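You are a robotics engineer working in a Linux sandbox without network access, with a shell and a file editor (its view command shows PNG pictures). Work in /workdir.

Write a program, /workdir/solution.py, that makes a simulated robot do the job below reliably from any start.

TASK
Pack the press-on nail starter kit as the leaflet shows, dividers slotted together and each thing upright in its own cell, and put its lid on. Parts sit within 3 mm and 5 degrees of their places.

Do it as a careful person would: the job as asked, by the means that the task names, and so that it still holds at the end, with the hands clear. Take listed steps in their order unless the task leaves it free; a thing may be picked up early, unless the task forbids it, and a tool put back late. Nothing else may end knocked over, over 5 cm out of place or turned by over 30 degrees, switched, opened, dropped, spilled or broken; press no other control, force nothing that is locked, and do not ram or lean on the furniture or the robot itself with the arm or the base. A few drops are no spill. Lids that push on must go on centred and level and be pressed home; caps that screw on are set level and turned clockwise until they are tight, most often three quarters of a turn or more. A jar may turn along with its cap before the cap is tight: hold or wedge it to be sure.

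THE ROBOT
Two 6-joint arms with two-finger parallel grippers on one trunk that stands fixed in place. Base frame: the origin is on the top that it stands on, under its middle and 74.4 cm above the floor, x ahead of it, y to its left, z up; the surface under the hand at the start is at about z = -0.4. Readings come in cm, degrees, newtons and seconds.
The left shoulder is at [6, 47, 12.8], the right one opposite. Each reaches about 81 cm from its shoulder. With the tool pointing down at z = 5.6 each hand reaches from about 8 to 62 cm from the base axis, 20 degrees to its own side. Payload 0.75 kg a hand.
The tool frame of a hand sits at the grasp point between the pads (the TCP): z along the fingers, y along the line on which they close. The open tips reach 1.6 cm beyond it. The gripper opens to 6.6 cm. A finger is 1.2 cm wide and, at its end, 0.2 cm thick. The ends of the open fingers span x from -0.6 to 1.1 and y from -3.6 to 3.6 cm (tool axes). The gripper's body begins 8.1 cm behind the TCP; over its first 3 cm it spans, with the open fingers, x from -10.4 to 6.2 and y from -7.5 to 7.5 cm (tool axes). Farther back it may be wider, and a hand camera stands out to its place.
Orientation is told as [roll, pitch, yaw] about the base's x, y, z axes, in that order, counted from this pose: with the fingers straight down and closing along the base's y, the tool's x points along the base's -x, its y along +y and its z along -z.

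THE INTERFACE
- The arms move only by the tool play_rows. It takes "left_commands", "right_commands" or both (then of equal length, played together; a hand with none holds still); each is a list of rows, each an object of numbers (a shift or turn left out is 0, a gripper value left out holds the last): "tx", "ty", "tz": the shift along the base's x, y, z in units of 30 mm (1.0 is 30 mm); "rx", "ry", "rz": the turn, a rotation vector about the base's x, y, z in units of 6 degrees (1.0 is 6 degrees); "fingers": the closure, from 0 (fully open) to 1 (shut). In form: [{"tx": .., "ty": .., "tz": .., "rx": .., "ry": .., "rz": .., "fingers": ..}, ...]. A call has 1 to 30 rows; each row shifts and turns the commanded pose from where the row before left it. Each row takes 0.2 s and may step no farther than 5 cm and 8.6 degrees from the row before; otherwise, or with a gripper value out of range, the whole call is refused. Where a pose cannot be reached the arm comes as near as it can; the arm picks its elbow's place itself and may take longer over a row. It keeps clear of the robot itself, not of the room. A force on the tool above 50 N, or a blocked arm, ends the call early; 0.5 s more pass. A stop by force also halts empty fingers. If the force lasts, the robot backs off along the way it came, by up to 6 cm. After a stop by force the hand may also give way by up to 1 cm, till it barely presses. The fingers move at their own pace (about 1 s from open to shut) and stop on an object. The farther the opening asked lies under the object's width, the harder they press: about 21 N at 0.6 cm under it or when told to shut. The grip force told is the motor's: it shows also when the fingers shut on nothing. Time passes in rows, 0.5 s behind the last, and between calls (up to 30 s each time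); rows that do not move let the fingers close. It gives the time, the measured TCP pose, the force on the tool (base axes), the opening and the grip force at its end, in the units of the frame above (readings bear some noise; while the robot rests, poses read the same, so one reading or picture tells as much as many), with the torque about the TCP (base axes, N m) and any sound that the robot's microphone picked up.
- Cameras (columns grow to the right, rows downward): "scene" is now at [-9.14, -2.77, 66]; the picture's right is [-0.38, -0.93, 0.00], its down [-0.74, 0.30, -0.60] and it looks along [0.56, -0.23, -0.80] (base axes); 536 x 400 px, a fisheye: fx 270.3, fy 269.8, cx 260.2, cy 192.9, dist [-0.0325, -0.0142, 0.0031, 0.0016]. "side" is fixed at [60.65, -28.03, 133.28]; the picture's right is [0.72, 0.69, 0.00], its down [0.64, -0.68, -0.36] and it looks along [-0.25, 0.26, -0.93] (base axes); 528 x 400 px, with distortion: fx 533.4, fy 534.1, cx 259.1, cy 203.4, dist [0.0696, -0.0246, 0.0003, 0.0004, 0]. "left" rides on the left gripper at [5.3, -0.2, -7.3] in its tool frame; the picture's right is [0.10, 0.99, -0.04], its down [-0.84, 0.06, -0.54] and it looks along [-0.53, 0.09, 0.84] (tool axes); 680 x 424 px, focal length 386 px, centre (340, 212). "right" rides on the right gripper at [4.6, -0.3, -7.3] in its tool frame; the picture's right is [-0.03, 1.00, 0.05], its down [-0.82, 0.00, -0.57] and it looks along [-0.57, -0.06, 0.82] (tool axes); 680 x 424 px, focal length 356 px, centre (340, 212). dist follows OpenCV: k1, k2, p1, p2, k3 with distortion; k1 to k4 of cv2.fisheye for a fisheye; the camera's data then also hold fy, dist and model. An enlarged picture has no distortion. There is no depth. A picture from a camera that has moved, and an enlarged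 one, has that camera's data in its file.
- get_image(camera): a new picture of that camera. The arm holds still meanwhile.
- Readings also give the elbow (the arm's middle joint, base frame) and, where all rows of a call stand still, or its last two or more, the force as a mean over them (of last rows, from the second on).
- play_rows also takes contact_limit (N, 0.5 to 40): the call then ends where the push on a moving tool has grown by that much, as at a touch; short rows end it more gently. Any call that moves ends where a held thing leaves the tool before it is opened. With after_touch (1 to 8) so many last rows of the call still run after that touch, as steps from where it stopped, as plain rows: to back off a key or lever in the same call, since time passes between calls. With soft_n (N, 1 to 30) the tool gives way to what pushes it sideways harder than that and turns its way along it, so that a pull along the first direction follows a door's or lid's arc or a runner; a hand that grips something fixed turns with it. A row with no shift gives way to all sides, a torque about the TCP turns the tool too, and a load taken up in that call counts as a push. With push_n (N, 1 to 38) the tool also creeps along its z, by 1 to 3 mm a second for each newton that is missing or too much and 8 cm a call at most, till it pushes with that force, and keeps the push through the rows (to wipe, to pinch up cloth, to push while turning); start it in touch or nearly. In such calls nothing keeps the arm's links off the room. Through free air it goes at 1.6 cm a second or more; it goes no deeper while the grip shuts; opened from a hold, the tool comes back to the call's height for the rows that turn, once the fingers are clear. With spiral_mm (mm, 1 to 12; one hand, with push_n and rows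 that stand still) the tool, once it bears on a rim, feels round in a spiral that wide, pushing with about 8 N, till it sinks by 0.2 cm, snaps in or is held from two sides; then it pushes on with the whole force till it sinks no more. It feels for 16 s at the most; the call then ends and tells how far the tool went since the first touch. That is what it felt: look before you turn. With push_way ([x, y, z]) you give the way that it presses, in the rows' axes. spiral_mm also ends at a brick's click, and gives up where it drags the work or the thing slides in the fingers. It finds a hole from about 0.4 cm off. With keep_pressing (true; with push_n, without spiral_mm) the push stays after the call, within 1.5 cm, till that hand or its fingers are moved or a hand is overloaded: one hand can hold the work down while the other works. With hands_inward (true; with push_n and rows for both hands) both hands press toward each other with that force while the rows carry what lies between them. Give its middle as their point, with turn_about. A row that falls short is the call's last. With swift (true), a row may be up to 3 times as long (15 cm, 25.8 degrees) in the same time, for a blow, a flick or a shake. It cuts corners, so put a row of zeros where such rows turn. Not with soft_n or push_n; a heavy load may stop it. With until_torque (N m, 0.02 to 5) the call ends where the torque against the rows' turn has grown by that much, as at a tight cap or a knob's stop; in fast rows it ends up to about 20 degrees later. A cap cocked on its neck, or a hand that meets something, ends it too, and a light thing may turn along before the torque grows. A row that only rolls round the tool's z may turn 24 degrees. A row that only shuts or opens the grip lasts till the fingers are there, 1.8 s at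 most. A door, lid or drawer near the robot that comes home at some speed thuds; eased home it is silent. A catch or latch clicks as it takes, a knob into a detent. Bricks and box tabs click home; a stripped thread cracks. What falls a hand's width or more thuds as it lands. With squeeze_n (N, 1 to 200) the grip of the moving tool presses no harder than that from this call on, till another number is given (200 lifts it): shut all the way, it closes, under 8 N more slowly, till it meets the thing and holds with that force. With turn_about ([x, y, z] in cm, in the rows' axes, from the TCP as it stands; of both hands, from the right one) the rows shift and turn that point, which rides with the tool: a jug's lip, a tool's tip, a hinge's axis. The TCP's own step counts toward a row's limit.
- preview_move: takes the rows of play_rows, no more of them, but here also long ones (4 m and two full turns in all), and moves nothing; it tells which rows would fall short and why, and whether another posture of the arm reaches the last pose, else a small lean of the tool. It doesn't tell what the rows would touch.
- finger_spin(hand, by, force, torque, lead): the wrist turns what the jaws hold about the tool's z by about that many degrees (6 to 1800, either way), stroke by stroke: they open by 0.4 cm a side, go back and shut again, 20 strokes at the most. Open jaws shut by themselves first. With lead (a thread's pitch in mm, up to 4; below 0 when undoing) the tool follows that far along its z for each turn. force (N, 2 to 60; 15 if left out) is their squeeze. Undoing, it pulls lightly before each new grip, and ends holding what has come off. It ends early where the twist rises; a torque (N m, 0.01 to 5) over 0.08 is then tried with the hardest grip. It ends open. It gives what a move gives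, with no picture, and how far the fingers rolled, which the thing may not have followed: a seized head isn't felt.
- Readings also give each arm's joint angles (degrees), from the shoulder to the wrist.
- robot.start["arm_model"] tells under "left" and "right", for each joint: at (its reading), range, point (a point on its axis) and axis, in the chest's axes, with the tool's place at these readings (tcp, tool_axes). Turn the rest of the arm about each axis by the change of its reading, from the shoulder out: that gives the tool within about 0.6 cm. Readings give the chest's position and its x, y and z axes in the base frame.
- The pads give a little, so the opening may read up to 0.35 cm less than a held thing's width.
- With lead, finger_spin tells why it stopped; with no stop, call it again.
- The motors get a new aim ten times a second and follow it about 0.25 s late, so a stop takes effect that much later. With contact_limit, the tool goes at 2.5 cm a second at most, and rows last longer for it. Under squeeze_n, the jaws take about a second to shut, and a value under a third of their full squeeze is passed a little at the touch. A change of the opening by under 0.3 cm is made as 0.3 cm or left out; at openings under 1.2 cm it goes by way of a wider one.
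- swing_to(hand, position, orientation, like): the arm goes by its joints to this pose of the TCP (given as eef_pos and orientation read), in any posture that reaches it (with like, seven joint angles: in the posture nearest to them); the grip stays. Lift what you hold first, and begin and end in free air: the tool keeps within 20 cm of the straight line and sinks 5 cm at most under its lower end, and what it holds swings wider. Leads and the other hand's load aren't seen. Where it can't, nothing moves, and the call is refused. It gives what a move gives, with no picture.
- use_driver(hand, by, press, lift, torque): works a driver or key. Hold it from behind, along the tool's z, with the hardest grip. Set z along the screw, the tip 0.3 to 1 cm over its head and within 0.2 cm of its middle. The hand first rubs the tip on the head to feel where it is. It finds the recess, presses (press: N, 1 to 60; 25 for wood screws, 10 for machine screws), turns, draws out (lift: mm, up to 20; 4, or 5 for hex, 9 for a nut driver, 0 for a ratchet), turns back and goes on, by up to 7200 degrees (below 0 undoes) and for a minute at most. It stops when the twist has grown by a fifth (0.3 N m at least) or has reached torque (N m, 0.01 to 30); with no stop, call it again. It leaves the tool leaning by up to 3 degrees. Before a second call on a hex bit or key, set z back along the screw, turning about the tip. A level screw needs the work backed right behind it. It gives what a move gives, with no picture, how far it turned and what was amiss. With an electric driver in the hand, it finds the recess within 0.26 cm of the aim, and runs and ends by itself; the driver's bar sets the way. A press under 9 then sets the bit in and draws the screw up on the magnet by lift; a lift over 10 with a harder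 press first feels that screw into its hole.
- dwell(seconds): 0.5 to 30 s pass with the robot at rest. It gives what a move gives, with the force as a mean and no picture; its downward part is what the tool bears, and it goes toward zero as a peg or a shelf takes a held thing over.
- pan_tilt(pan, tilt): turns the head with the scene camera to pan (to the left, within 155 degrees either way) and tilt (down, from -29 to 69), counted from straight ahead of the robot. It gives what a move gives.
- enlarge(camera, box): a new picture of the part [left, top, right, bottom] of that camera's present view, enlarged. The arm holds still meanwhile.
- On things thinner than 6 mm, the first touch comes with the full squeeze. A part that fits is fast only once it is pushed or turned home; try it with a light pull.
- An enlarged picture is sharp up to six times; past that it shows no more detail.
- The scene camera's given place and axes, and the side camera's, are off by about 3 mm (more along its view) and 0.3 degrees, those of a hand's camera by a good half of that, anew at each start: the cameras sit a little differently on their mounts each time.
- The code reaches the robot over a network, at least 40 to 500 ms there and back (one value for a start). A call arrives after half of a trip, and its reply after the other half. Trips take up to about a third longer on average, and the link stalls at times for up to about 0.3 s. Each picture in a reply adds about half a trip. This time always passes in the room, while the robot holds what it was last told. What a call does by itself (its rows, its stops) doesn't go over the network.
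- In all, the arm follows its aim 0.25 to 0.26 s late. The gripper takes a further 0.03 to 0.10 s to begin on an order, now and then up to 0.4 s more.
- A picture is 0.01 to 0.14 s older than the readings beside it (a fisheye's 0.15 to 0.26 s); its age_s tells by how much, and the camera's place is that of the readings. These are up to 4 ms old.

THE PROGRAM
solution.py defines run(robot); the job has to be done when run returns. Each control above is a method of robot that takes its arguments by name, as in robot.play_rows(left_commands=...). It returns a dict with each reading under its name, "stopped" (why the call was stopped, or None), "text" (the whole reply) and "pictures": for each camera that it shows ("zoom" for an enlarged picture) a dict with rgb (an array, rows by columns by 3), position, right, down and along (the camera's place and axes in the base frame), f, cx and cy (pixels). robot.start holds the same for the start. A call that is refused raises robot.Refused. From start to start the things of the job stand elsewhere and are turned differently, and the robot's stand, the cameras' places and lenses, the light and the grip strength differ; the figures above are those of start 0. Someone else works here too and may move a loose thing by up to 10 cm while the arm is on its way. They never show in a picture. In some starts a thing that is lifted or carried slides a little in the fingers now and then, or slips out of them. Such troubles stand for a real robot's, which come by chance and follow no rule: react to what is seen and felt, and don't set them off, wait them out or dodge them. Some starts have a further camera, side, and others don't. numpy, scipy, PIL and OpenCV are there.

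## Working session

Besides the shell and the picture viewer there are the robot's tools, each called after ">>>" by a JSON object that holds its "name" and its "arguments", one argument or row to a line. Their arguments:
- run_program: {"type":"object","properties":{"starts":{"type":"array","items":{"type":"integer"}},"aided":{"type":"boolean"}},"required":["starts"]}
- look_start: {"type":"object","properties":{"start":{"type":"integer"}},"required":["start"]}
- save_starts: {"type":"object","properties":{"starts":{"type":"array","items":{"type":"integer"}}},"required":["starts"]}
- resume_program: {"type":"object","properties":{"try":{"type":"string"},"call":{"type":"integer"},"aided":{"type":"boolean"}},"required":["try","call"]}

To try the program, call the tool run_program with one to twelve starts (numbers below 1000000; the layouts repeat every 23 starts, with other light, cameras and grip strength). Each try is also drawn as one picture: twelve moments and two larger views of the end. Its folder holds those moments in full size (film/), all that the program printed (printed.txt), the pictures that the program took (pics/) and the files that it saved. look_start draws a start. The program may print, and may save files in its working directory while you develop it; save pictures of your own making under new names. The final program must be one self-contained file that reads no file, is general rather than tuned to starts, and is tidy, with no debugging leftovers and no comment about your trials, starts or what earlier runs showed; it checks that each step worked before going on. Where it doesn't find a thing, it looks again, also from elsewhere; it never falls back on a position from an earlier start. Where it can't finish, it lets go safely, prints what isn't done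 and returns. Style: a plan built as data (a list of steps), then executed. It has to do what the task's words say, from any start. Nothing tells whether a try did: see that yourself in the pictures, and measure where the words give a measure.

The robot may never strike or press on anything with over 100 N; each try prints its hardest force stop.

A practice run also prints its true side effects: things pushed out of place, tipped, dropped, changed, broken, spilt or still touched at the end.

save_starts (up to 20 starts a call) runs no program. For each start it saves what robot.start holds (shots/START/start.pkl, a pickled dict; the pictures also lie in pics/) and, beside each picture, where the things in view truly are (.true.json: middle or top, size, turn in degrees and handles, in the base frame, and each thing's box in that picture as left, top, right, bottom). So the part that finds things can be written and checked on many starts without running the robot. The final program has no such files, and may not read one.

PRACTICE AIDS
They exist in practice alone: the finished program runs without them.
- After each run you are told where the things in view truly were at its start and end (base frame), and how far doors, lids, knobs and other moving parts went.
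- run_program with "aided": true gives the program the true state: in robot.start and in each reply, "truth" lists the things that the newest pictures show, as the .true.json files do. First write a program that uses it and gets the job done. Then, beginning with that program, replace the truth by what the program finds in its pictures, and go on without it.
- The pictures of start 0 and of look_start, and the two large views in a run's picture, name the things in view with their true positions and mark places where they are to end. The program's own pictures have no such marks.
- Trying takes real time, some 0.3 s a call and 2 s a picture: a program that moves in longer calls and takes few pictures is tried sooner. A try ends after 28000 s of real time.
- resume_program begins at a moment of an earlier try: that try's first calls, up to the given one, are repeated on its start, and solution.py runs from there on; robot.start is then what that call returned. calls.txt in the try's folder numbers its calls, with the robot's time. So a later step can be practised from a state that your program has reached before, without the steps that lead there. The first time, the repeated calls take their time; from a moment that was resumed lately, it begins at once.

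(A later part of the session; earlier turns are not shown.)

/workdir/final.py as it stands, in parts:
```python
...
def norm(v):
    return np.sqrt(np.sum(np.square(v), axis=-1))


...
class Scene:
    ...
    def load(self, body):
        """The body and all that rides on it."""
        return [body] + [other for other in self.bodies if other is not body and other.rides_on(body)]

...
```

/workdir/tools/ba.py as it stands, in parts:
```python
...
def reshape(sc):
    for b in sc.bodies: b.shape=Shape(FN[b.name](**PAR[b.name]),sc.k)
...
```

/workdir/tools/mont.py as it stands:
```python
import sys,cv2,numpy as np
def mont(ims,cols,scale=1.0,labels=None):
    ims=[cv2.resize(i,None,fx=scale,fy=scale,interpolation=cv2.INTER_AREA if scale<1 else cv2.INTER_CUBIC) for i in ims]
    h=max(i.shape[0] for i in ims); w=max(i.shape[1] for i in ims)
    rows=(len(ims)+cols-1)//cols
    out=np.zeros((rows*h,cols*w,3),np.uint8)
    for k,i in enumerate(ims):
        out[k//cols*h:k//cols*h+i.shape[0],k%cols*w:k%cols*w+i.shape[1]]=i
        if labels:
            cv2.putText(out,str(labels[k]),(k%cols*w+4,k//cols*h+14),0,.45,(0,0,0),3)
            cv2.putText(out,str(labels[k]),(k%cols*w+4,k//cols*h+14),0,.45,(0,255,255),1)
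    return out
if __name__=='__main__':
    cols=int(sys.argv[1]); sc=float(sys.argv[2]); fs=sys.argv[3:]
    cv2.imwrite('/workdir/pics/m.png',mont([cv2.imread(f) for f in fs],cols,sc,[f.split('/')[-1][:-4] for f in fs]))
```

View /workdir/pics/m153a.png

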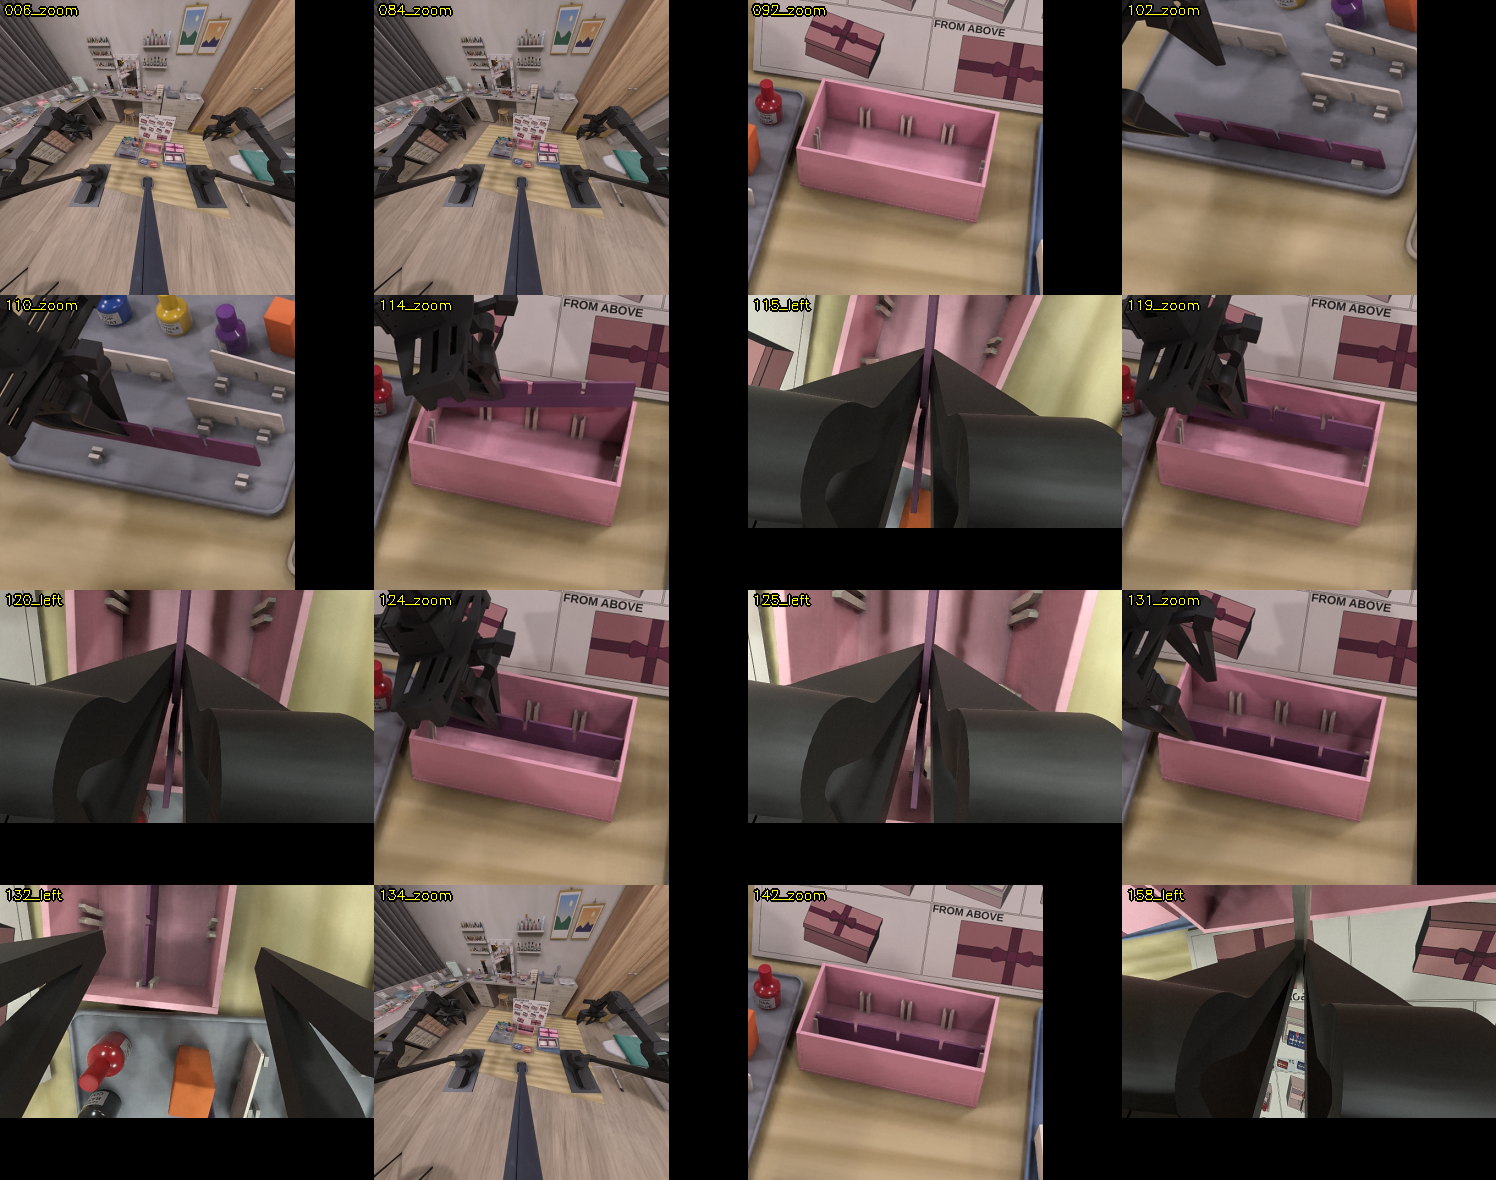

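View /workdir/pics/m153b.png

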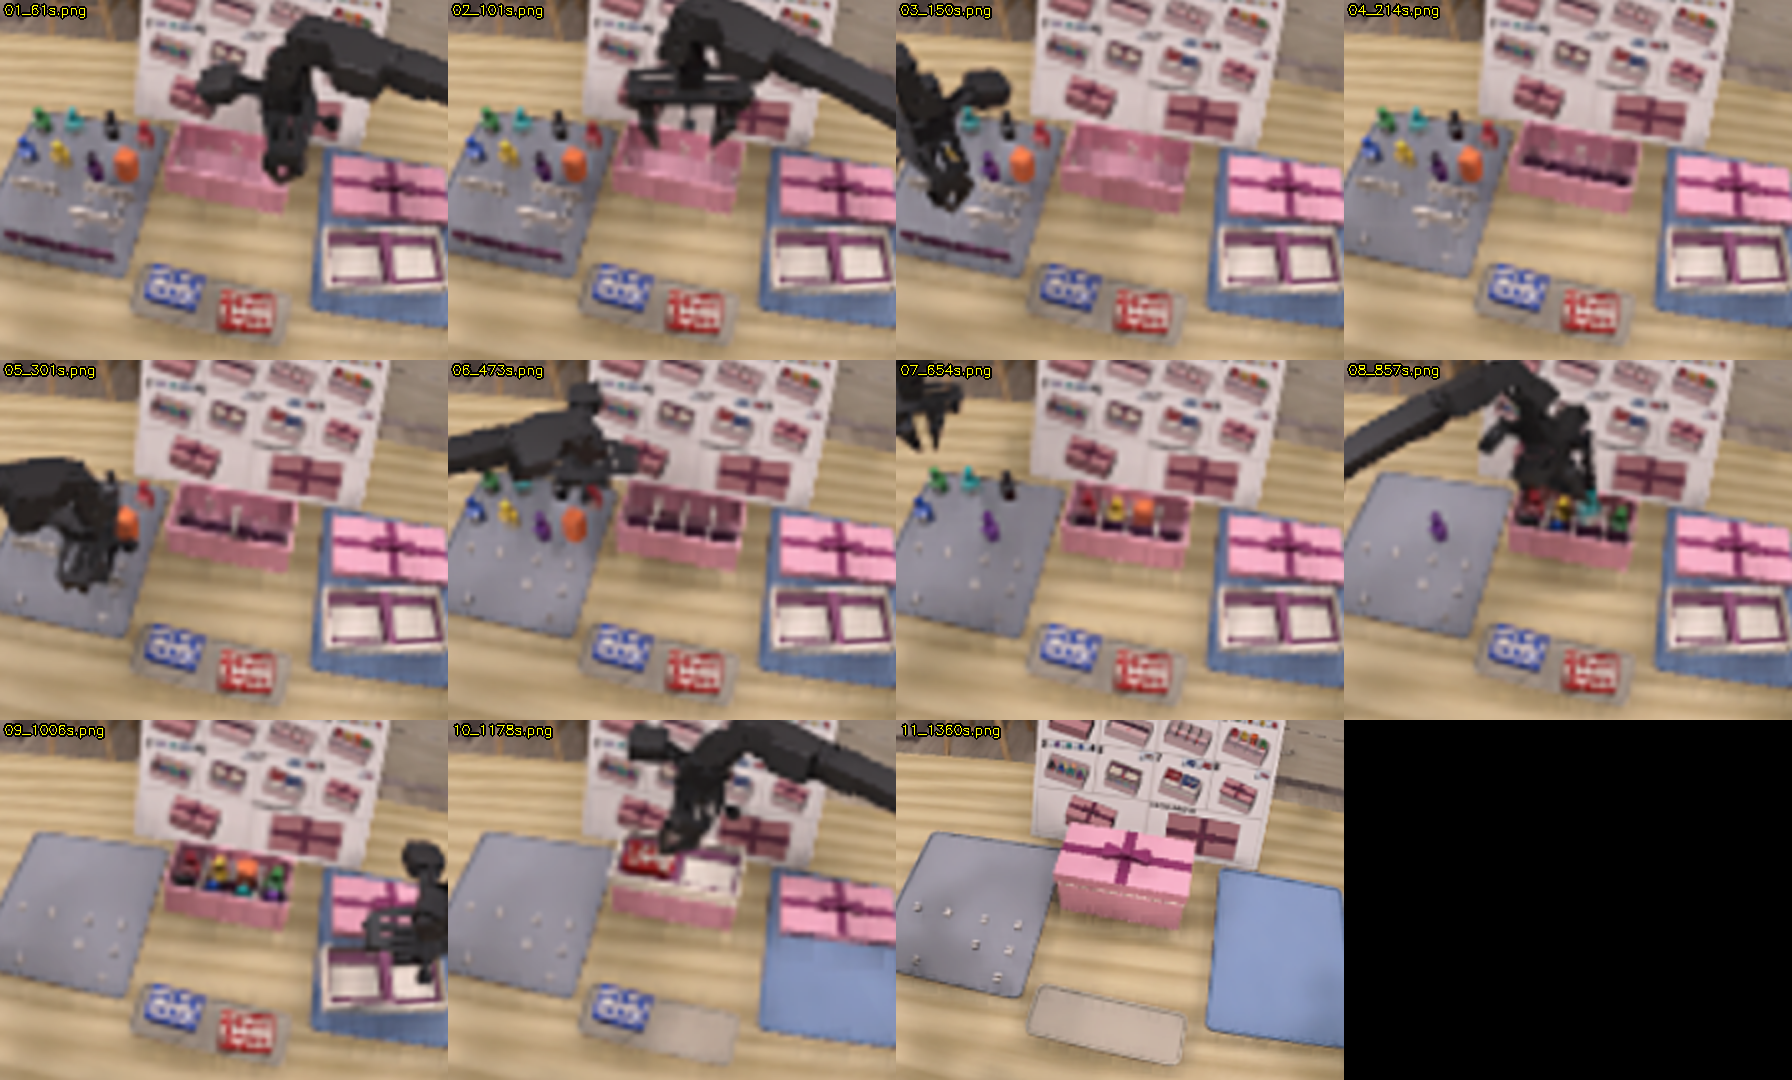

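```bash
cd /workdir/runs/030_start153/pics && python3 /workdir/tools/mont.py 4 0.55 013_right.png 016_zoom.png 017_right.png 020_zoom.png 021_right.png 024_zoom.png 025_right.png 027_zoom.png && for f in 013 017 021 025 028; do python3 -c "
import json;d=json.load(open('${f}_right.json'));print('$f',{k:d[k] for k in d if k in('position','along')})"; done
```

```text
013 {'position': [20.6, -45.16, 35.52], 'along': [0.6174, -0.0356, -0.7859]}
017 {'position': [19.07, -28.99, 25.33], 'along': [0.6121, -0.0413, -0.7897]}
021 {'position': [23.19, -20.94, 19.37], 'along': [0.4189, -0.5118, -0.7501]}
025 {'position': [28.37, -38.51, 23.15], 'along': [0.1159, 0.5525, -0.8254]}
028 {'position': [32.77, -15.38, 20.76], 'along': [0.1407, 0.5607, -0.816]}
```

View /workdir/pics/m.png

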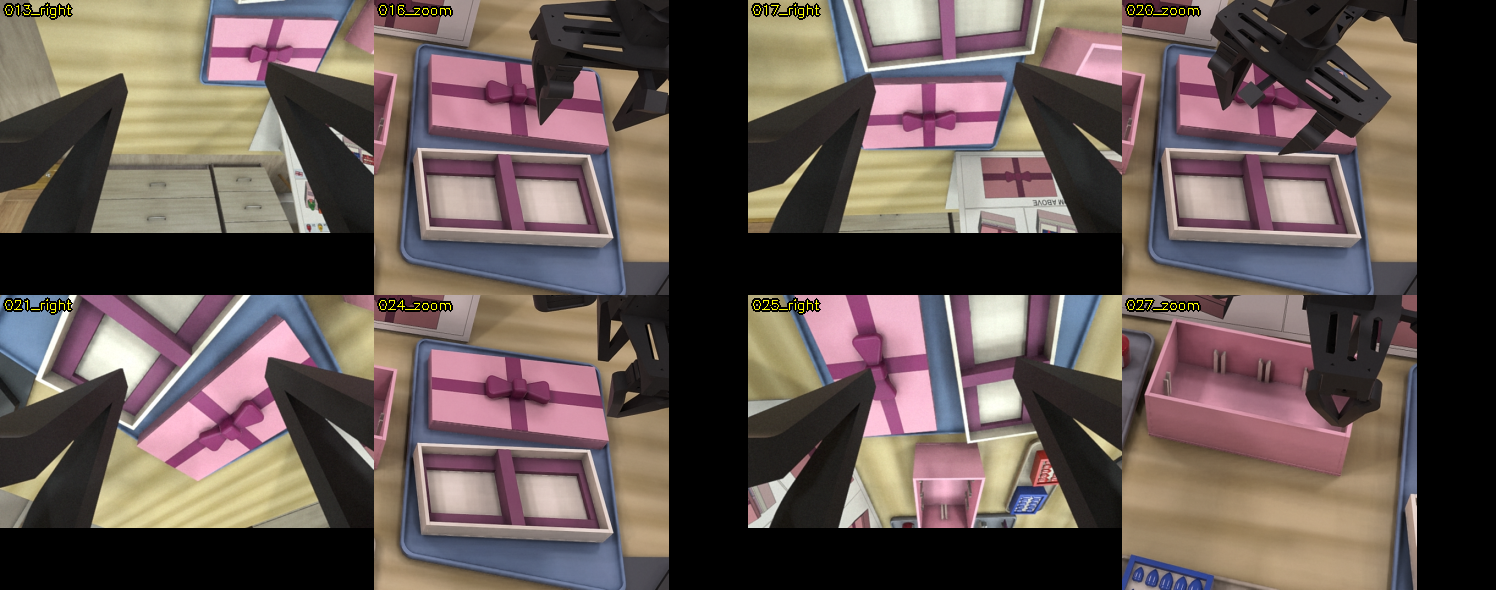

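```bash
cd /workdir && cat > cache/b030.txt <<'E'
150 35.6 2.5 -59 34.4 9.3 36.5 5.5 38.6 1.7 41.0 -2.1 30.4 7.0 32.7 3.3 34.9 -0.5 37.2 -4.2
151 39.5 0.8 -93 42.3 7.6 41.9 3.0 41.6 -1.7 41.4 -6.1 37.8 7.8 37.5 3.1 37.2 -1.2 36.9 -5.9
152 31.0 -1.3 -107 35.3 4.4 33.9 0.2 32.6 -4.1 31.2 -8.3 30.9 5.7 29.7 1.6 28.4 -2.8 27.0 -6.9
153 40.0 -4.0 -102 43.9 2.1 42.7 -2.4 41.8 -6.6 40.7 -11.2 39.3 3.1 38.3 -1.3 37.4 -5.7 36.4 -10.2
154 38.3 -13.6 -81 39.5 -6.7 40.3 -11.1 40.8 -15.4 41.6 -19.7 35.2 -7.3 35.9 -11.6 36.6 -16.2 37.2 -20.5
155 30.2 1.3 -82 31.5 8.2 32.1 3.8 32.6 -0.6 33.2 -4.9 27.2 7.4 27.7 3.3 28.4 -1.2 28.9 -5.6
156 34.9 -5.0 -91 37.4 1.9 37.2 -2.7 37.1 -7.2 32.8 2.0 32.7 -2.6
157 34.0 -3.3 -111 38.3 2.0 35.3 -6.0 33.7 -10.2 34.5 3.5 32.9 -0.5 31.2 -4.5 29.6 -8.6
158 31.3 0.7 -93 34.0 7.2 33.4 -1.8 33.1 -6.1 29.5 7.6 29.3 3.0 29.1 -1.5 28.7 -5.9
159 26.2 -2.0 -103 30.1 4.2 28.9 -0.3 27.9 -4.6 26.9 -9.1 25.5 5.2 24.6 0.8 23.6 -3.8 22.5 -8.1
E
cat > tools/chkv.py <<'E'
import sys,numpy as np
np.set_printoptions(linewidth=200,suppress=True)
G=np.array([((k%4-1.5)*4.6,2.3-4.6*(k//4)) for k in range(8)])
A=[]
for l in sys.stdin:
    v=np.array(l.split(),float); a=np.radians(v[3]); P=(v[4:].reshape(-1,2)-v[1:3])@np.array([[np.cos(a),-np.sin(a)],[np.sin(a),np.cos(a)]])
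    k=np.linalg.norm(P[:,None]-G*.95,axis=2).argmin(1); s=np.sum(P*G[k])/np.sum(G[k]**2)
    o=np.full((8,2),np.nan); o[k]=10*(P-s*G[k]); A.append(o)
    print(int(v[0]),' '.join('(%4.1f %4.1f)'%tuple(x) for x in o))
print('avg',' '.join('(%4.1f %4.1f)'%tuple(x) for x in np.nanmean(A,0)))
print('std',' '.join('(%4.1f %4.1f)'%tuple(x) for x in np.nanstd(A,0)))
E
python3 tools/chkv.py < cache/b030.txt; grep -n "    def \|^class \|^def " src/50_job.py
```

```text
150 ( 1.3  2.8) ( 0.8  1.2) ( 0.4 -0.3) ( 1.5  0.7) ( 0.4  0.5) ( 0.1  1.2) ( 0.2  0.5) (-0.1  1.1)
151 (-1.1  1.6) (-0.5  0.1) ( 1.1 -0.5) (-0.3 -0.2) (-0.8  2.1) ( 0.8  1.6) (-1.6  0.8) ( 0.0  0.3)
152 (-0.5  2.3) (-0.6  1.2) (-0.1  1.3) (-0.2  0.2) (-0.1  0.8) (-1.7  1.3) (-0.2  1.7) (-1.3  0.3)
153 ( 0.2  2.8) ( 1.4  0.4) (-1.0  0.3) ( 1.0 -0.8) ( 0.0  1.1) (-0.2  0.4) (-0.6  0.8) ( 0.1  0.3)
154 ( 0.0  0.6) ( 0.5  1.6) (-0.4 -0.2) (-0.9  1.0) (-0.8  1.3) (-1.4  1.5) ( 0.9  1.2) ( 0.2  0.4)
155 (-0.7  0.5) (-0.2  0.4) ( 0.2 -0.8) (-0.3 -0.9) ( 1.3  0.7) (-1.3 -0.0) ( 0.3  0.6) ( 0.7 -0.5)
156 (-0.3  0.7) (-0.4 -0.4) (-1.4 -0.7) ( nan  nan) (-0.5  0.8) (-0.6  0.6) ( nan  nan) ( nan  nan)
157 ( 0.0 -0.5) ( nan  nan) (-1.1  0.2) ( 0.6  0.3) (-0.4  1.9) (-0.6  1.3) (-0.4 -0.2) ( 0.3 -0.4)
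158 ( 0.7  1.2) ( nan  nan) ( 1.5 -0.1) (-0.1 -0.8) (-0.9  0.8) ( 0.4  1.2) ( 0.8  1.5) ( 0.2 -0.2)
159 (-1.0  1.3) ( 0.1 -0.2) (-1.2 -0.3) (-0.6  0.1) (-0.4 -0.3) (-1.0  0.8) ( 0.7  1.4) (-0.4  0.4)
avg (-0.1  1.3) ( 0.2  0.5) (-0.2 -0.1) ( 0.1 -0.1) (-0.2  1.0) (-0.5  1.0) ( 0.0  0.9) (-0.0  0.2)
std ( 0.7  1.0) ( 0.7  0.7) ( 1.0  0.6) ( 0.7  0.6) ( 0.6  0.7) ( 0.8  0.5) ( 0.8  0.6) ( 0.5  0.5)
20:def make_plan(dividers, cells, pockets):
39:def read_leaflet(scene, view, leaflet, spots, names):
49:def corners(part):
54:def follow_slide(scene, views, part, frame, angle):
76:def follow_shift(scene, views, part):
81:class Bench:
84:    def __init__(self, robot):
91:    def holder(self, part):
94:    def missing(self, among=None):
97:    def known(self, name):
102:    def stack(self, part):
106:    def park(self, arm):
110:    def travel(self, arm, pose, beside=None):
117:    def overview(self):
122:    def survey(self):
148:    def recognise(self, view, parts):
155:    def search(self, view, parts, least):
168:    def seek(self, view, part, refuted):
185:    def hover(self, arm, point, yaw, height):
192:    def peer(self, point, turn):
203:    def hunt(self, panorama, part):
229:    def note(self, view):
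234:    def lose(self, part, astray=True):
241:    def take_stock(self):
264:    def locate(self, view, part):
281:    def head_view(self, parts, margin=1.5):
289:    def hand_view(self, arm):
297:    def looseness(self, part):
313:    def look(self, arm, parts, rival=None, in_free_air=False):
361:    def calibrate(self, arm):
372:    def free_spots(self, part):
402:class Job(Bench):
403:    def goal(self, step):
409:    def is_done(self, step, within):
418:    def grip(self, part, route):
423:        def short_of(distance):
445:    def pick(self, part, route):
451:    def show_face(self, arm):
463:    def hand_over(self, part, route):
474:    def let_go(self, arm, base):
487:    def seat(self, arm, step, goal):
491:        def above(height, gate=Gate(0, 0), nudge=(0, 0)):
494:        def entry(gates):
497:        def bring(pose, pace=0.4):
531:    def waiting_places(self, step):
542:    def carry_out(self, step):
546:        def end(extra, step):
571:    def achieve(self, step, within):
576:    def free_hands(self):
589:    def put_aside(self):
600:    def persist(self, action, *arguments):
612:    def complete(self, stage):
631:def run(robot):
```

```bash
cd /workdir && sed -n '/^class Job/,/def free_hands/p' src/50_job.py
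```

```text
class Job(Bench):
    def goal(self, step):
        """A step's goal at the kit's true size, as a frame that rides on its base."""
        goal = Body(step.goal.copy(), parent=self.parts.get(step.base))
        goal.pose[:3, 3] *= goal.parent.scale if goal.parent else 1
        return goal

    def is_done(self, step, within):
        part, goal = self.parts[step.part], self.goal(step)
        if part.parent is not goal.parent:
            return False
        miss = inverse(goal.pose) @ part.pose
        angle = norm(untwist(miss)[3:6 if part.kind.turns else 5])
        distance = norm((apply(miss, part.shape.middle) - part.shape.middle) * [1, 1, 0.8])
        return distance + 0.08 * (part in self.astray) < within and angle < 4 * DEG

    def grip(self, part, route):
        """Closes a hand on a part that stands somewhere, or that the other hand holds out."""
        arm, grasp = route.arm, route.grasp
        part.place(max(alike(part, part.world()), key=lambda pose: np.vdot(pose[:3, :3], route.source[:3, :3])))

        def short_of(distance):
            return part.world() @ grasp.pose @ at(z=-distance)

        tips = both_fingers(grasp.opening, FINGER[:1])
        slant = 1 / max(-short_of(0)[2, 2], 0.7)
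        arm.set_fingers(FULL_OPENING)
        self.travel(arm, short_of(5.5 * slant), beside=self.holder(part))
        self.look(arm, self.stack(part))
        arm.set_fingers(grasp.opening)
        arm.align(short_of(2.2 * slant), tips, (0.3, 0.15, 0.4))
        arm.align(short_of(0), tips, (0.15, 0.06 if grasp.width < 1 else 0.1, 0.2), pace=0.6)
        arm.shut(grasp)
        if not arm.grips(grasp):
            if not self.holder(part):
                self.lose(part)
            raise Trouble(f"the fingers did not get the {part.name}")
        part.attach(arm.tool)
        part.pose = twist(untwist(part.pose @ grasp.pose) * [1, 0, 1, 0, 1, 0]) @ inverse(grasp.pose)
        arm.held, arm.grasp, arm.source, arm.attempts = part, grasp, part.world(), 0
        self.astray.discard(part)
        part.lit = 0.0

    def pick(self, part, route):
        self.grip(part, route)
        arm, lifted = route.arm, at(z=1.2) @ route.arm.tool.pose
        arm.follow(arm.line(arm.tool.pose, lifted, 0.25) + arm.line(lifted, at(z=3) @ lifted, 0.8))
        self.look(arm, [part], in_free_air=True)

    def show_face(self, arm):
        """Turns a held divider's face to the head camera, to see how it has swung in the fingers."""
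        scene, part = self.scene, arm.held
        self.hover(arm, self.known("box").middle(), -80 * DEG * np.sign(arm.linkage.shoulder[1]), 15)
        view, gripped, found = self.head_view([part], 2.5), part.pose, [(8, part.pose)]
        for swing in np.arange(-48, 49, 12) * DEG:
            part.pose = PADS @ twist([0, 0, 0, 0, swing, 0]) @ inverse(PADS) @ gripped
            follow_slide(scene, [view], part, arm.tool.pose @ PADS, 7 * DEG)
            fit(scene, [(view, part)], {part: self.looseness(part)})
            found.append((np.sum(support(view, scene.edges(view, part), 2) - 0.2), part.pose))
        part.pose = max(found, key=FIRST)[1]

    def hand_over(self, part, route):
        giver = route.before.arm
        self.travel(giver, route.before.destination @ inverse(part.pose))
        self.look(giver, [part], in_free_air=True)
        self.grip(part, route)
        giver.held = None
        giver.set_fingers(giver.grasp.opening)
        giver.move(giver.tool.pose @ at(z=-8), 0.6)
        giver.set_fingers(FULL_OPENING)
        self.look(route.arm, [part], in_free_air=True)

    def let_go(self, arm, base):
        """Leaves the held part on a base. The fingers open wide only when they are above both."""
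        top = max(part.points()[:, 2].max() for part in [arm.held, *self.stack(base)])
        arm.held.attach(base)
        arm.held = None
        arm.set_fingers(arm.grasp.opening)
        tip = apply(arm.tool.pose, [0, 0, TIP])
        free = arm.tool.pose @ at(z=max(top + 2.2 - tip[2], 6) / min(arm.tool.pose[2, 2], -0.7))
        free[2, 3] = max(free[2, 3], top + 3)
        aside = free @ at(y=2.5 * np.sign((arm.linkage.shoulder - free[:3, 3]) @ free[:3, 1]))
        arm.follow(arm.line(arm.tool.pose, free, 0.6) + arm.line(free, aside, 1.0))
        arm.set_fingers(FULL_OPENING)

    def seat(self, arm, step, goal):
        """Lowers the held part through a step's gates to its goal, and lets go."""
        part, feet, supports = arm.held, corners(arm.held)[::2], self.stack(goal.parent)

        def above(height, gate=Gate(0, 0), nudge=(0, 0)):
            return goal.world() @ at(*nudge) @ at(gate.shift, 0, height, gate.skew)

        def entry(gates):
            return above(gates[0].height + 1.4, gates[0]) @ inverse(part.pose)

        def bring(pose, pace=0.4):
            arm.move(pose @ inverse(part.pose), pace, touching=True)

        gates = min(([gate._replace(height=gate.height * part.scale, skew=side * gate.skew) for gate in step.gates]
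                     for side in SIDES), key=lambda gates: strain(arm, entry(gates)))
        nudges = {gate: iter(NUDGES) for gate in gates}
        self.travel(arm, entry(gates))
        self.look(arm, [*supports, part], in_free_air=True)
        first_seen = goal.world()
        while norm((goal.world() - first_seen)[:3, 3]) < 1.2:
            heights = apply(inverse(goal.world()) @ part.world(), feet)[:, 2]
            gate = next((gate for gate in gates if gate.height < heights.max() + 0.17), None)
            if gate is None:
                if step.release > 0:
                    arm.align(above(step.release), np.zeros(3), (0.06, 0.06, 0.12), part.pose, 0.4)
                else:
                    bring(above(step.release))
                self.let_go(arm, goal.parent)
                released, part.pose = part.pose, goal.pose
                self.look(arm, [*supports, part], released)
                return
            if heights.min() < gate.height + 0.25:
                bring(above(gate.height + 0.9))
                self.look(arm, [*supports, part], in_free_air=gate is gates[0])
            nudge = next(nudges[gate], None)
            if nudge is None:
                break
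            arm.align(above(gate.height + 0.5, gate, nudge), feet, (*gate.play, 0.25), part.pose, 0.6)
            bring(above(max(gate.height - 0.8, -0.25), gate, nudge))
            if gate.skew:
                bring(above(gate.height - 1.6), 0.6)
            self.look(arm, [*supports, part], in_free_air=len(gates) == 1)
        raise Trouble(f"the {part.name} does not go in")

    def waiting_places(self, step):
        """Steps that leave the part where it can be grasped anew, each with its cost."""
        part = self.parts[step.part]
        places = [(9 if "divider" in part.name else 3, Step(step.part, None, spot, [Gate(0.5, (0.2, 0.2))]))
                  for spot in self.free_spots(part)]
        if part.kind is SHORT_DIVIDER:
            taken = [other.pose for other in self.scene.bodies if other.kind is part.kind and other.parent]
            places += [(2, step._replace(goal=at(x, 0, FLOOR, 90 * DEG)))
                       for x in (-PITCH, PITCH) if all(abs(x - pose[0, 3]) > 2 for pose in [step.goal, *taken])]
        return places

    def carry_out(self, step):
        """Brings a part to its goal or, if no grasp serves for that, to a place where another one does."""
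        part, _ = self.known(step.part), self.known(step.base)

        def end(extra, step):
            return End(extra, self.goal(step).world(), step.gates[0].height + 2, step)

        planner, holder = Planner(self.scene, self.arms, part), self.holder(part)
        if holder and part.kind is SHORT_DIVIDER:
            self.show_face(holder)
        ends = [end(20 if holder and holder.attempts > 1 else 0, step)]
        if planner.route(part.world(), ends, holder).cost > 7:
            ends += [end(extra + planner.route(end(0, wait).pose, [end(0, step)]).cost, wait)
                     for extra, wait in self.waiting_places(step)]
        route = planner.route(part.world(), ends, holder)
        if route.cost > 20:
            route = min(route, planner.relay(part.world(), ends, holder), key=FIRST)
        if route.cost == np.inf:
            raise Trouble(f"no arm can bring the {part.name} to its place")
        goal = self.goal(route.end.step)
        goal.place(route.destination)
        if not holder:
            self.pick(part, route.before or route)
        if route.before:
            self.hand_over(part, route)
        route.arm.attempts += 1
        self.seat(route.arm, route.end.step, goal)
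        part.pose = min(alike(part, part.pose), key=lambda pose: abs(yaw_of(inverse(step.goal) @ pose)))

    def achieve(self, step, within):
        for _ in range(3):
            if not self.is_done(step, within):
                self.carry_out(step)

    def free_hands(self):
```

```bash
cd /workdir && cat src/dbg.py; ls tools; cat tools/lk.py | head -60; sed -n 1,37p src/50_job.py; sed -n '/def take_stock/,/def calibrate/p' src/50_job.py
```

```text
# ---- development wrapper: logs every call
import pickle as _pk, time as _tm, os as _os, traceback as _tb
np.set_printoptions(precision=2,suppress=True,linewidth=250,floatmode='fixed',legacy='1.25')
class _Rec:
    def __init__(s, robot):
        s._r=robot; s.Refused=robot.Refused; s.start=robot.start; s.log=[('start',{},s._strip(robot.start))]; s.t0=_tm.time()
    def _strip(s,r):
        d={k:v for k,v in r.items() if k!='pictures'}
        d['pictures']={c:{a:b for a,b in p.items() if a!='rgb'} for c,p in r.get('pictures',{}).items()}
        return d
    def __getattr__(s,name):
        f=getattr(s._r,name)
        def g(**kw):
            try: r=f(**kw)
            except s.Refused as e:
                s.log.append((name,kw,{'refused':str(e)})); raise
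            d=s._strip(r); d['wall']=_tm.time()-s.t0
            s.log.append((name,kw,d))
            if r.get('stopped'): _T('STOPPED',r['stopped'])
            for l in r.get('text','').split('\n'):
                if 'sound' in l or 'heard' in l: _T('SOUND',l)
            return r
        return g
_G={'trace':[],'hook':None,'fit':None}
def _T(*a): _G['trace'].append(f"{len(_G['rec'].log)-1} "+' '.join('%.2f'%x if isinstance(x,(float,np.floating)) else str(x) for x in a))
def _d(P):
    d=untwist(P); return '[%.1f %.1f %.1f|%.1f %.1f %.1f]'%(*d[:3]*10,*d[3:]/DEG)
def _wrap(cls,name,f):
    o=getattr(cls,name); setattr(cls,name,lambda *a,**k:f(o,*a,**k))
_fit=fit
def fit(scene,sights,free,*a,**k):
    if len(free)>1: _G['fit']=sights
    return _fit(scene,sights,free,*a,**k)
_pres=presence
def presence(scene,view,body):
    r=_pres(scene,view,body); _G.setdefault('pres',{})[body.name]=r; return r
def _i(P):
    d=untwist(P); return '[%.0f %.0f %.0f|%.0f %.0f %.0f]'%tuple(np.rint(np.r_[d[:3]*10,d[3:]/DEG])+0.0)
def _rel(job,p):
    M=inverse(job.goal(_G['steps'][p.name]).world())@p.world()
    M=M@at(yaw=-yaw_of(M)) if not p.kind.turns else min(alike(p,M),key=lambda P:abs(yaw_of(P)))
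    return M
def _look(o,job,arm,parts,*a,**k):
    t=arm.tool.pose; b=[p.pose for p in parts]; _G['fit']=None; _G['pres']={}; _G['job']=job
    try: return o(job,arm,parts,*a,**k)
    finally:
        S=_G['fit'] or []; V=list(dict.fromkeys(v for v,_ in S))
        def sup(v,p):
            s=support(v,job.scene.edges(v,p),2); return '%d'%(100*s.mean()) if len(s)>8 else '-'
        def ch(P):
            d=untwist(P); return _i(P) if norm(d[:3])>.15 or norm(d[3:])>1.2*DEG else ''
        _T(' look',_i(inverse(t)@arm.tool.pose) if norm((t-arm.tool.pose)[:3,3])>.15 else '',
           *[f"{p.name[:3]}{ch(p.pose@inverse(q) if p is arm.held else inverse(q)@p.pose)} {'/'.join(sup(v,p) for v in V)}{' p%d'%(100*_G['pres'][p.name]) if p.name in _G['pres'] else ''}" for p,q in list(zip(parts,b))[-3:]],
           'rel'+_i(_rel(job,parts[-1]))+_true(job,parts[-1]) if len(parts)>=2 and parts[-1].name in _G['steps'] else '')
        if _G['hook']: _G['hook'](job,arm,parts,S,V)
_wrap(Bench,'look',_look); _G['steps']={}
def _co(o,job,step,*a):
    _G['steps'][step.part]=step; _G['job']=job; _T('STEP',step.part); return o(job,step,*a)
_wrap(Job,'carry_out',_co)
def _ts(o,job,*a,**k):
    b={n:p.world() for n,p in job.parts.items()}; _G['pres']={}; _G['job']=job
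    try: return o(job,*a,**k)
    finally:
        _T('STOCK','missing',[p.name for p in job.missing()],'moved',[(n,p.middle().round(1).tolist(),round(p.world()[2,2],1)) for n,p in job.parts.items() if norm((p.world()-b[n])[:3,3])>.4],
           *[f"{n[:3]}{_i(_rel(job,job.parts[n]))}p{100*_G['pres'].get(n,0):.0f}" for n in list(_G['steps'])[_G.get('k',0):]])
_wrap(Bench,'take_stock',_ts)
def _cp(o,job,*a,**k):
    _G['k']=len(_G['steps']); return o(job,*a,**k)
_wrap(Job,'complete',_cp)
def _pick(o,job,part,route):
    f=lambda P:'(%.0f %.0f yaw %.0f bend %.0f)'%(*P[:2,3],yaw_of(P@DOWN)/DEG,route.arm.calibration.solve(P)[2]/DEG)
    _T('pick',route.arm.hand,route.cost,'tilt %.0f'%(np.arccos(min(1,-route.grasp.pose[2,2]))/DEG),f(route.source@route.grasp.pose),f(route.destination@route.grasp.pose)); return o(job,part,route)
_wrap(Job,'pick',_pick)
def _al(o,arm,pose,points,play,offset=np.eye(4),*a,**k):
    n=len(_G['rec'].log); r=o(arm,pose,points,play,offset,*a,**k); n=len(_G['rec'].log)-n
    if n>5: _T('  align',n,_i(inverse(pose)@arm.tool.pose@offset))
    return r
_wrap(Arm,'align',_al)
def _sf(o,arm,*a,**k):
    t=arm.tool.pose; r=o(arm,*a,**k); _T('  grip',float(arm.opening)); return r
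_wrap(Arm,'shut',_sf)
def _lg(o,job,*a,**k):
    _T('  letgo'); return o(job,*a,**k)
_wrap(Job,'let_go',_lg)
_fs=follow_slide
def follow_slide(scene,views,part,*a):
    b=part.pose; r=_fs(scene,views,part,*a)
    d=getattr(scene,'debug',(1,0,0))[:3]
    if part.pose is not b or d[1]>3+1.1*d[0]: _T('  SLIDE','%.0f>%.0f/%d'%d,_i(inverse(b)@part.pose) if part.pose is not b else 'no')
    return r
_ti=Trouble.__init__
def _tr(s,*a): _T('TROUBLE',*a); _ti(s,*a)
Trouble.__init__=_tr
_run=run
def run(robot):
    rec=_G['rec']=_Rec(robot)
    try: _run(rec)
    except Exception as e: _T('CRASH','' if isinstance(e,Trouble) else ' < '.join(f'{f.name}:{f.lineno}' for f in _tb.extract_tb(e.__traceback__)[::-1][:8])+repr(e)); print('CRASH',repr(e)[:200])
    finally:
        open('trace.txt','w').write('\n'.join(_G['trace'])+'\n')
        _pk.dump(rec.log,open('log.pkl','wb')); print('wall',round(_tm.time()-rec.t0),'cpu',round(_tm.process_time()))
_TN={'starter kit box':'box','bow lid':'lid','mini glue bottle':'glue','mini oil bottle':'oil','mini buffer block':'buffer block','mini lotion bottle':'lotion','base coat bottle':'base coat','top coat bottle':'top coat','mini remover bottle':'remover','glitter vial':'glitter','nail case':'red case'}
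def _true(job,p):
    L=[t for n,k,r in _G['rec'].log[-2:] for t in r.get('truth',[])]
    B=[t for t in L if t['name']=='starter kit box']; Q=[t for t in L if p.name.startswith(_TN.get(t['name'],t['name'])) or (t['name']=='nail case' and 'case' in p.name)]
    if not B or not Q or p.name=='blue case': return ''
    b=B[-1]; q=min(Q,key=lambda t:norm(t['centre']-p.middle()))
    want=apply(inverse(job.parts['box'].world())@job.goal(_G['steps'][p.name]).world(),p.shape.middle)
    G=inverse(job.parts['box'].world())@job.goal(_G['steps'][p.name]).world()
    d=(apply(inverse(at(*b['centre'][:2],b['foot_top_z'][0],b['yaw']*DEG)),q['centre'])-want*b['size'][0]/19/p.scale)@G[:3,:3]
    return 'T[%.0f %.0f %.0f|%d]'%(*np.rint(d*10)+0.0,q.get('tilt',0))
def _pd(o,S,*a):
    r=o(S,*a); p=S.part
    L=[t for n,k,q in _G['rec'].log[-3:] for t in q.get('truth',[]) if p.name.startswith(_TN.get(t['name'],t['name'])) or (t['name']=='nail case' and 'case' in p.name)]
    t=min(L,key=lambda t:norm(t['centre']-p.middle())) if L else None
    _T('HUNT',p.name[:3],len(S.charts),'p%.0f'%(100*r),p.middle().round(1).tolist(),'tilt %.0f'%(p.tilt()/DEG),*(['true',t['centre'],t['tilt']] if t else [])); return r
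_wrap(Sightings,'pin_down',_pd)
def _col(o,job,arm,parts,*a,**k):
    r=o(job,arm,parts,*a,**k)
    if not arm.held and _G['fit']:
        c=[]
        for v in dict.fromkeys(v for v,_ in _G['fit']):
            px,tn,_=shown_pixels(job.scene,v,parts[-1]); c.append(int(100*likeness(tone(lookup(v.rgb,px)),tn).mean()) if len(px)>5 else -1)
        _G['trace'][-1]+=f' col{c}'
    return r
_wrap(Bench,'look',_col)
def _ho(o,job,part,route):
    _T('TROUBLE handover'); return o(job,part,route)
_wrap(Job,'hand_over',_ho)
def _sk(o,job,view,part,*a):
    global presence
    p0=presence
    def pr(scene,v,b):
        r=p0(scene,v,b)
        if v is not view:
            px,tn,sh=shown_pixels(scene,v,b)
            _T('SEEK',b.name[:3],b.middle().round(1).tolist(),'head %.0f hand %.0f clarity %.0f col %.0f share %.0f lit %.1f'%(100*p0(scene,view,b),100*r,100*clarity(scene,[v],[b]),100*likeness(tone(lookup(v.rgb,px)),tn).mean() if len(px) else -1,100*sh,b.lit))
        return r
    presence=pr
    try: return o(job,view,part,*a)
    finally: presence=p0
_wrap(Bench,'seek',_sk)
def _hv(o,job,parts,margin=1.5):
    v=o(job,parts,margin)
    if margin==3:
        D=[p for p in job.scene.load(parts[0]) if 'divider' in p.name]
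        _T('DIV',*['%d(%d)'%(100*clarity(job.scene,[v],[p]),len(job.scene.edges(v,p).local)) for p in D])
    return v
_wrap(Bench,'head_view',_hv)
ba.py
bias.py
brief.py
build.sh
calls.py
chk.py
chkv.py
dev.py
dry.py
e1.py
e10.py
e2.py
e3.py
e4.py
e5.py
e6.py
e7.py
e8.py
e9.py
ed.py
end.py
eng.py
ev.py
h1.py
h2.py
h3.py
h4.py
hb.py
held.py
id2.py
id3.py
id4.py
id5.py
ident.py
kin.py
lk.py
load.py
lv.py
mont.py
mos.py
moves.py
ov.py
p1.py
ph.py
pic.py
pshapes.py
reg.py
rel.py
replay.py
rg2.py
rows.py
sf1.py
shade.py
sl1.py
slips.py
snap.py
snaph.py
sv.py
sv10.py
sv11.py
sv2.py
sv3.py
sv4.py
sv5.py
sv6.py
sv7.py
sv8.py
sv9.py
t1.py
t10.py
t11.py
t12.py
t13.py
t14.py
t15.py
t16.py
t2.py
t3.py
t4.py
t5.py
t6.py
t7.py
t8.py
t9.py
truth.py
"""lk.py run call,call [scale] [views]: re-runs stored looks under the current code and draws them"""
import sys; sys.path.insert(0,'/workdir/tools')
from snap import *
m=module(); ims=[]; which=(sys.argv[4] if len(sys.argv)>4 else 'hand,head').split(',')
for c in sys.argv[2].split(','):
    d=load(glob.glob(f'/workdir/cache/{sys.argv[1]}/{int(c):04d}_look*')[0])
    try: d['job'].look(d['arm'],d['parts'],*d['a'],**d['k'])
    except m.Trouble: pass
    print(*m._G['trace'],d['parts'][0].pose[:3,3],d['job'].scene.table,sep=' ; ')
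    ims+=[draw(vars(m),d['job'].scene,d[v],d['parts']) for v in which]
if float(sys.argv[3]): save(ims,2,float(sys.argv[3]))


# ---------------------------------------------------------------- the plan

# Put a part on a base, at a goal in the base's frame, passing through gates on the way down.
# Let go at some height above the goal; below 0 the part is pressed home.
Step = namedtuple("Step", "part base goal gates release", defaults=[-0.3])
# At this height above its goal the part enters something narrow, with so much play along its
# x and y. It may have more room there if it is skewed by some yaw or shifted along its x.
Gate = namedtuple("Gate", "height play skew shift", defaults=[0.0, 0.0])

SHORT_DIVIDERS = [name for name, kind in KINDS.items() if kind is SHORT_DIVIDER]
CELL_THINGS = ["glue", "oil", "buffer block", "lotion", "base coat", "top coat", "remover", "glitter"]
CASES = ["red case", "blue case"]
# Where the leaflet's panels 4, 5 and 7 show what is in each cell and pocket, from left to right.
CELL_SPOTS = [(805, 155), (846, 163), (885, 168), (927, 183), (73, 407), (115, 416), (156, 430), (198, 440)]
POCKET_SPOTS = [(585, 368), (658, 385)]


def make_plan(dividers, cells, pockets):
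    """The leaflet's steps in nominal sizes, in stages that are each checked before the next."""
    snug = (0.06, 0.06)
    ribs = Gate(3.2, (0.15, 0.09))
    slot = [Gate(6.2, (0.1, 0.2), skew=20 * DEG), ribs, Gate(1.6, (0.1, 0.12))]
    cell = [Gate(6.2, (0.2, 0.2)), Gate(1.1, (0.15, 0.15))]
    return [
        [Step("long divider", "box", at(0, 0, FLOOR), [Gate(6.2, (0.12, 0.3), skew=14 * DEG), ribs])],
        [Step(name, "box", at(x * PITCH, 0, FLOOR, 90 * DEG), slot) for x, name in zip((0, 1, -1), dividers)],
        [Step(name, "box", at((k % 4 - 1.5) * PITCH, (0.5 - k // 4) * PITCH, FLOOR), cell, 0.12)
         for k, name in enumerate(cells)],
        [Step("upper tier", "box", at(0, 0, RIM - 0.45), [Gate(0.45, snug)])],
        [Step(name, "upper tier", at(side * 4.55, 0, 0.8),
              [Gate(2.3, (0.1, 0.15), shift=side * 0.25), Gate(0.65, snug, shift=-side * 0.08)])
         for side, name in zip((-1, 1), pockets)],
        [Step("lid", "upper tier", at(0, 0, 1.35), [Gate(1.7, snug)], -0.8)],
    ]

    def take_stock(self):
        """Checks, with the arms aside, that all is where it is thought to be, and looks for what is not."""
        view, box = self.overview(), self.parts["box"]
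        for part in self.scene.bodies[1:]:
            if not part.parent and not self.locate(view, part):
                self.lose(part, astray=False)
        self.search(view, [box], PRESENT)
        if box in self.missing() or self.uncalibrated:
            return
        close = self.head_view([box], 3)
        for part in self.scene.load(box):
            if "divider" not in part.name and part not in self.astray:
                fit(self.scene, [(close, part)], {part: self.looseness(part)})
        refuted = {material: [] for material in COLOURS}
        for part in self.missing():
            if part not in self.astray:
                self.seek(view, part, refuted[part.shape.materials[0]])
        for part in self.missing():
            self.hunt(view, part)
        self.search(view, self.missing(), PRESENT)
        if not self.missing() and not self.astray:
            self.note(view)

    def locate(self, view, part):
        """Follows a standing part to its place nearby. False if a head view has a good sight of it not being there."""
        scene, turns = self.scene, part.has_yaw()
        if shown_pixels(scene, view, part)[2] < min(0.4, 2 / part.shape.radius):
            return True
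        found = [(PRESENT * (0.8 + 0.06 * part.shape.radius), part.pose)]
        fit_level(scene, view, part, 0.3, 0, 3 * DEG * turns)
        found.append((presence(scene, view, part), part.pose))
        if found[1][0] < 0.4:
            level = part.foot()
            settle(scene, view, part, 1.5, np.arange(-10, 11, 2) * DEG if turns else [0])
            set_height(view, part, level)
            fit_level(scene, view, part, 0.3, 0, 3 * DEG * turns)
            found.append((presence(scene, view, part) - 0.05, part.pose))
        part.pose = max(found, key=FIRST)[1]
        return part.pose is not found[0][1]

    def head_view(self, parts, margin=1.5):
        """An enlarged view of these parts, with what the arms cover marked."""
        points = np.vstack([apply(part.world(), corners(part)) for part in parts])
        view = self.head.zoom(np.vstack([points + margin, points - margin]))
        for arm in self.arms:
            arm.hide(view)
        return view

    def hand_view(self, arm):
        view = arm.view()
        arm.hide_fingers(view, 7)
        for other in self.arms:
            if other is not arm and other.held:
                other.hide(view)
        return view

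    def looseness(self, part):
        """How far a part may be from where it is thought to be, as a covariance."""
        if part in self.astray:
            return spread(part, 0.25, 0.15, 3 * DEG, 3 * DEG * part.has_yaw())
        if part.parent in self.scene.bodies and part.name not in CELL_THINGS:
            return spread(part, 0.05, 0.12, 1.5 * DEG, 1 * DEG)
        if not self.holder(part):
            # The fuller the box, the more often its height has been measured.
            doubt = 0.25 if part.parent else 1 / len(self.scene.load(part))
            return spread(part, 0.25, 0.12 * doubt, 0.3 * DEG * doubt, 2 * DEG * part.has_yaw())
        to_part = inverse(part.pose)
        transfer = np.array([untwist(to_part @ twist(1e-4 * e) @ part.pose) for e in np.eye(6)]).T / 1e-4
        transfer[5] *= bool(part.kind.turns)
        slide = np.diag([0.15, 0.04, 0.15, 0.7 * DEG, 2 * DEG, 0.7 * DEG])
        return transfer @ slide ** 2 @ transfer.T + 1e-8 * np.eye(6)

    def look(self, arm, parts, rival=None, in_free_air=False):
        """Measures the tool and these parts in one fit to the hand camera and the head camera.

        The parts are a stack from the bottom up, or one that the last is held over.
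        A rival is another pose that the last may have.
        """
        scene, head, hand = self.scene, self.head_view(parts), self.hand_view(arm)
        standing, last = [part for part in parts if part is not arm.held], parts[-1]
        for part in standing:
            if not part.parent and part not in self.astray and not self.locate(head, part):
                self.lose(part, astray=False)
                raise Trouble(f"the {part.name} is not where it was")
        arm.tool.pose, covariance = arm.calibration.predict(arm.q)
        before = {body: body.pose for body in [arm.tool, *parts]}
        if arm in self.uncalibrated:
            swivel(scene, hand, standing, 8 * DEG)
        elif in_free_air:
            follow_slide(scene, (hand, head), last, arm.tool.pose @ PADS, 25 * DEG)
            if last.pose is not before[last]:
                rival, last.pose = last.pose, before[last]
        elif last is arm.held:
            parts = standing if last.name in CELL_THINGS else parts
        elif parts == [last] or last.name in CELL_THINGS:
            follow_shift(scene, (hand, head), last)
        loose = [part for part in parts if part is last or not part.parent]
        free = {arm.tool: covariance} | {part: self.looseness(part) for part in loose}
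        dividers = [part for part in scene.bodies
                    if part.parent in standing and "divider" in part.name and part not in [last, *self.astray]]
        sights = [*itertools.product((hand, head), parts), *itertools.product([hand], dividers)]
        fitted = fit(scene, sights, free, (12, 10, 8, 5, 3, 2), {arm.tool: before[arm.tool]})
        if rival is not None:
            first = (1.15 * clarity(scene, (hand, head), [last]), last.pose)
            last.pose = rival
            fit(scene, [(hand, last), (head, last)], {last: free[last]})
            last.pose = max(first, (clarity(scene, (hand, head), [last]), last.pose), key=FIRST)[1]
        packed = last.parent in standing
        # The head sees a divider edge on, and so cannot tell whether it is home in its slot.
        slotted = packed and "divider" in last.name and last not in self.astray
        if (clarity(scene, [hand], standing + dividers, 40 if arm.held else 5) < 0.25
                or packed and clarity(scene, (hand, head), [last]) < 0.21
                or slotted and clarity(scene, [hand], [last]) < 0.42):
            for body in free:
                body.pose = before[body]
            if standing == self.stack(last) and not self.holder(last):
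                self.lose(last, astray=packed)
            raise Trouble(f"the hand camera does not show the {standing[-1].name}")
        arm.calibration.correct(arm.tool.pose, fitted[arm.tool])

    def calibrate(self, arm):
```

```bash
cd /workdir && ls src; wc -l src/*.py; ls runs | tr '\n' ' ' | tail -c 1500; df -h . | tail -1; grep -n "glue" runs/029_start140/trace.txt | head -20
```

```text
10_geometry.py
20_shapes.py
30_vision.py
35_survey.py
37_hunt.py
40_arm.py
45_plan.py
50_job.py
dbg.py
drop.py
ex2.py
ex3.py
ex4.py
ex5.py
ex6.py
ex7.py
ex_base.py
   153 src/10_geometry.py
   163 src/20_shapes.py
   290 src/30_vision.py
   295 src/35_survey.py
   117 src/37_hunt.py
   282 src/40_arm.py
   177 src/45_plan.py
   649 src/50_job.py
   151 src/dbg.py
    25 src/drop.py
    23 src/ex2.py
    23 src/ex3.py
    55 src/ex4.py
    31 src/ex5.py
    12 src/ex6.py
    12 src/ex7.py
    28 src/ex_base.py
  2486 total
4_start2 014_start3 014_start7 015_start2 015_start3 015_start7 016_start0 016_start1 016_start10 016_start4 016_start5 016_start6 016_start8 016_start9 017_start11 017_start12 017_start13 017_start14 017_start15 017_start16 017_start17 017_start18 017_start20 017_start21 019_start19 019_start22 019_start34 019_start35 019_start36 019_start37 020_start22 020_start23 020_start24 020_start25 020_start26 020_start27 020_start28 020_start29 021_start92 021_start93 021_start94 021_start95 021_start96 021_start97 021_start98 021_start99 022_start100 022_start101 022_start102 022_start103 022_start104 022_start105 022_start106 022_start107 022_start121 022_start122 023_start100 023_start101 023_start106 023_start93 023_start96 024_start108 024_start109 024_start110 024_start111 024_start112 024_start113 024_start114 024_start123 024_start124 024_start128 025_start1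 025_start110 025_start2 025_start3 025_start5 025_start6 025_start7 025_start9 026_start1 026_start10 026_start11 026_start4 026_start5 026_start7 026_start8 026_start9 027_start11 027_start12 027_start13 027_start16 027_start5 027_start7 028_start130 028_start131 028_start132 028_start133 028_start134 028_start135 028_start136 028_start137 028_start138 028_start139 029_start140 029_start141 029_start142 029_start143 029_start144 029_start145 029_start146 029_start147 029_start148 029_start149 030_start150 030_start151 030_start152 030_start153 030_start154 030_start155 030_start156 030_start157 030_start158 030_start159 /dev/vda        252G   45G   37G  55% /
84:273 STEP glue
```

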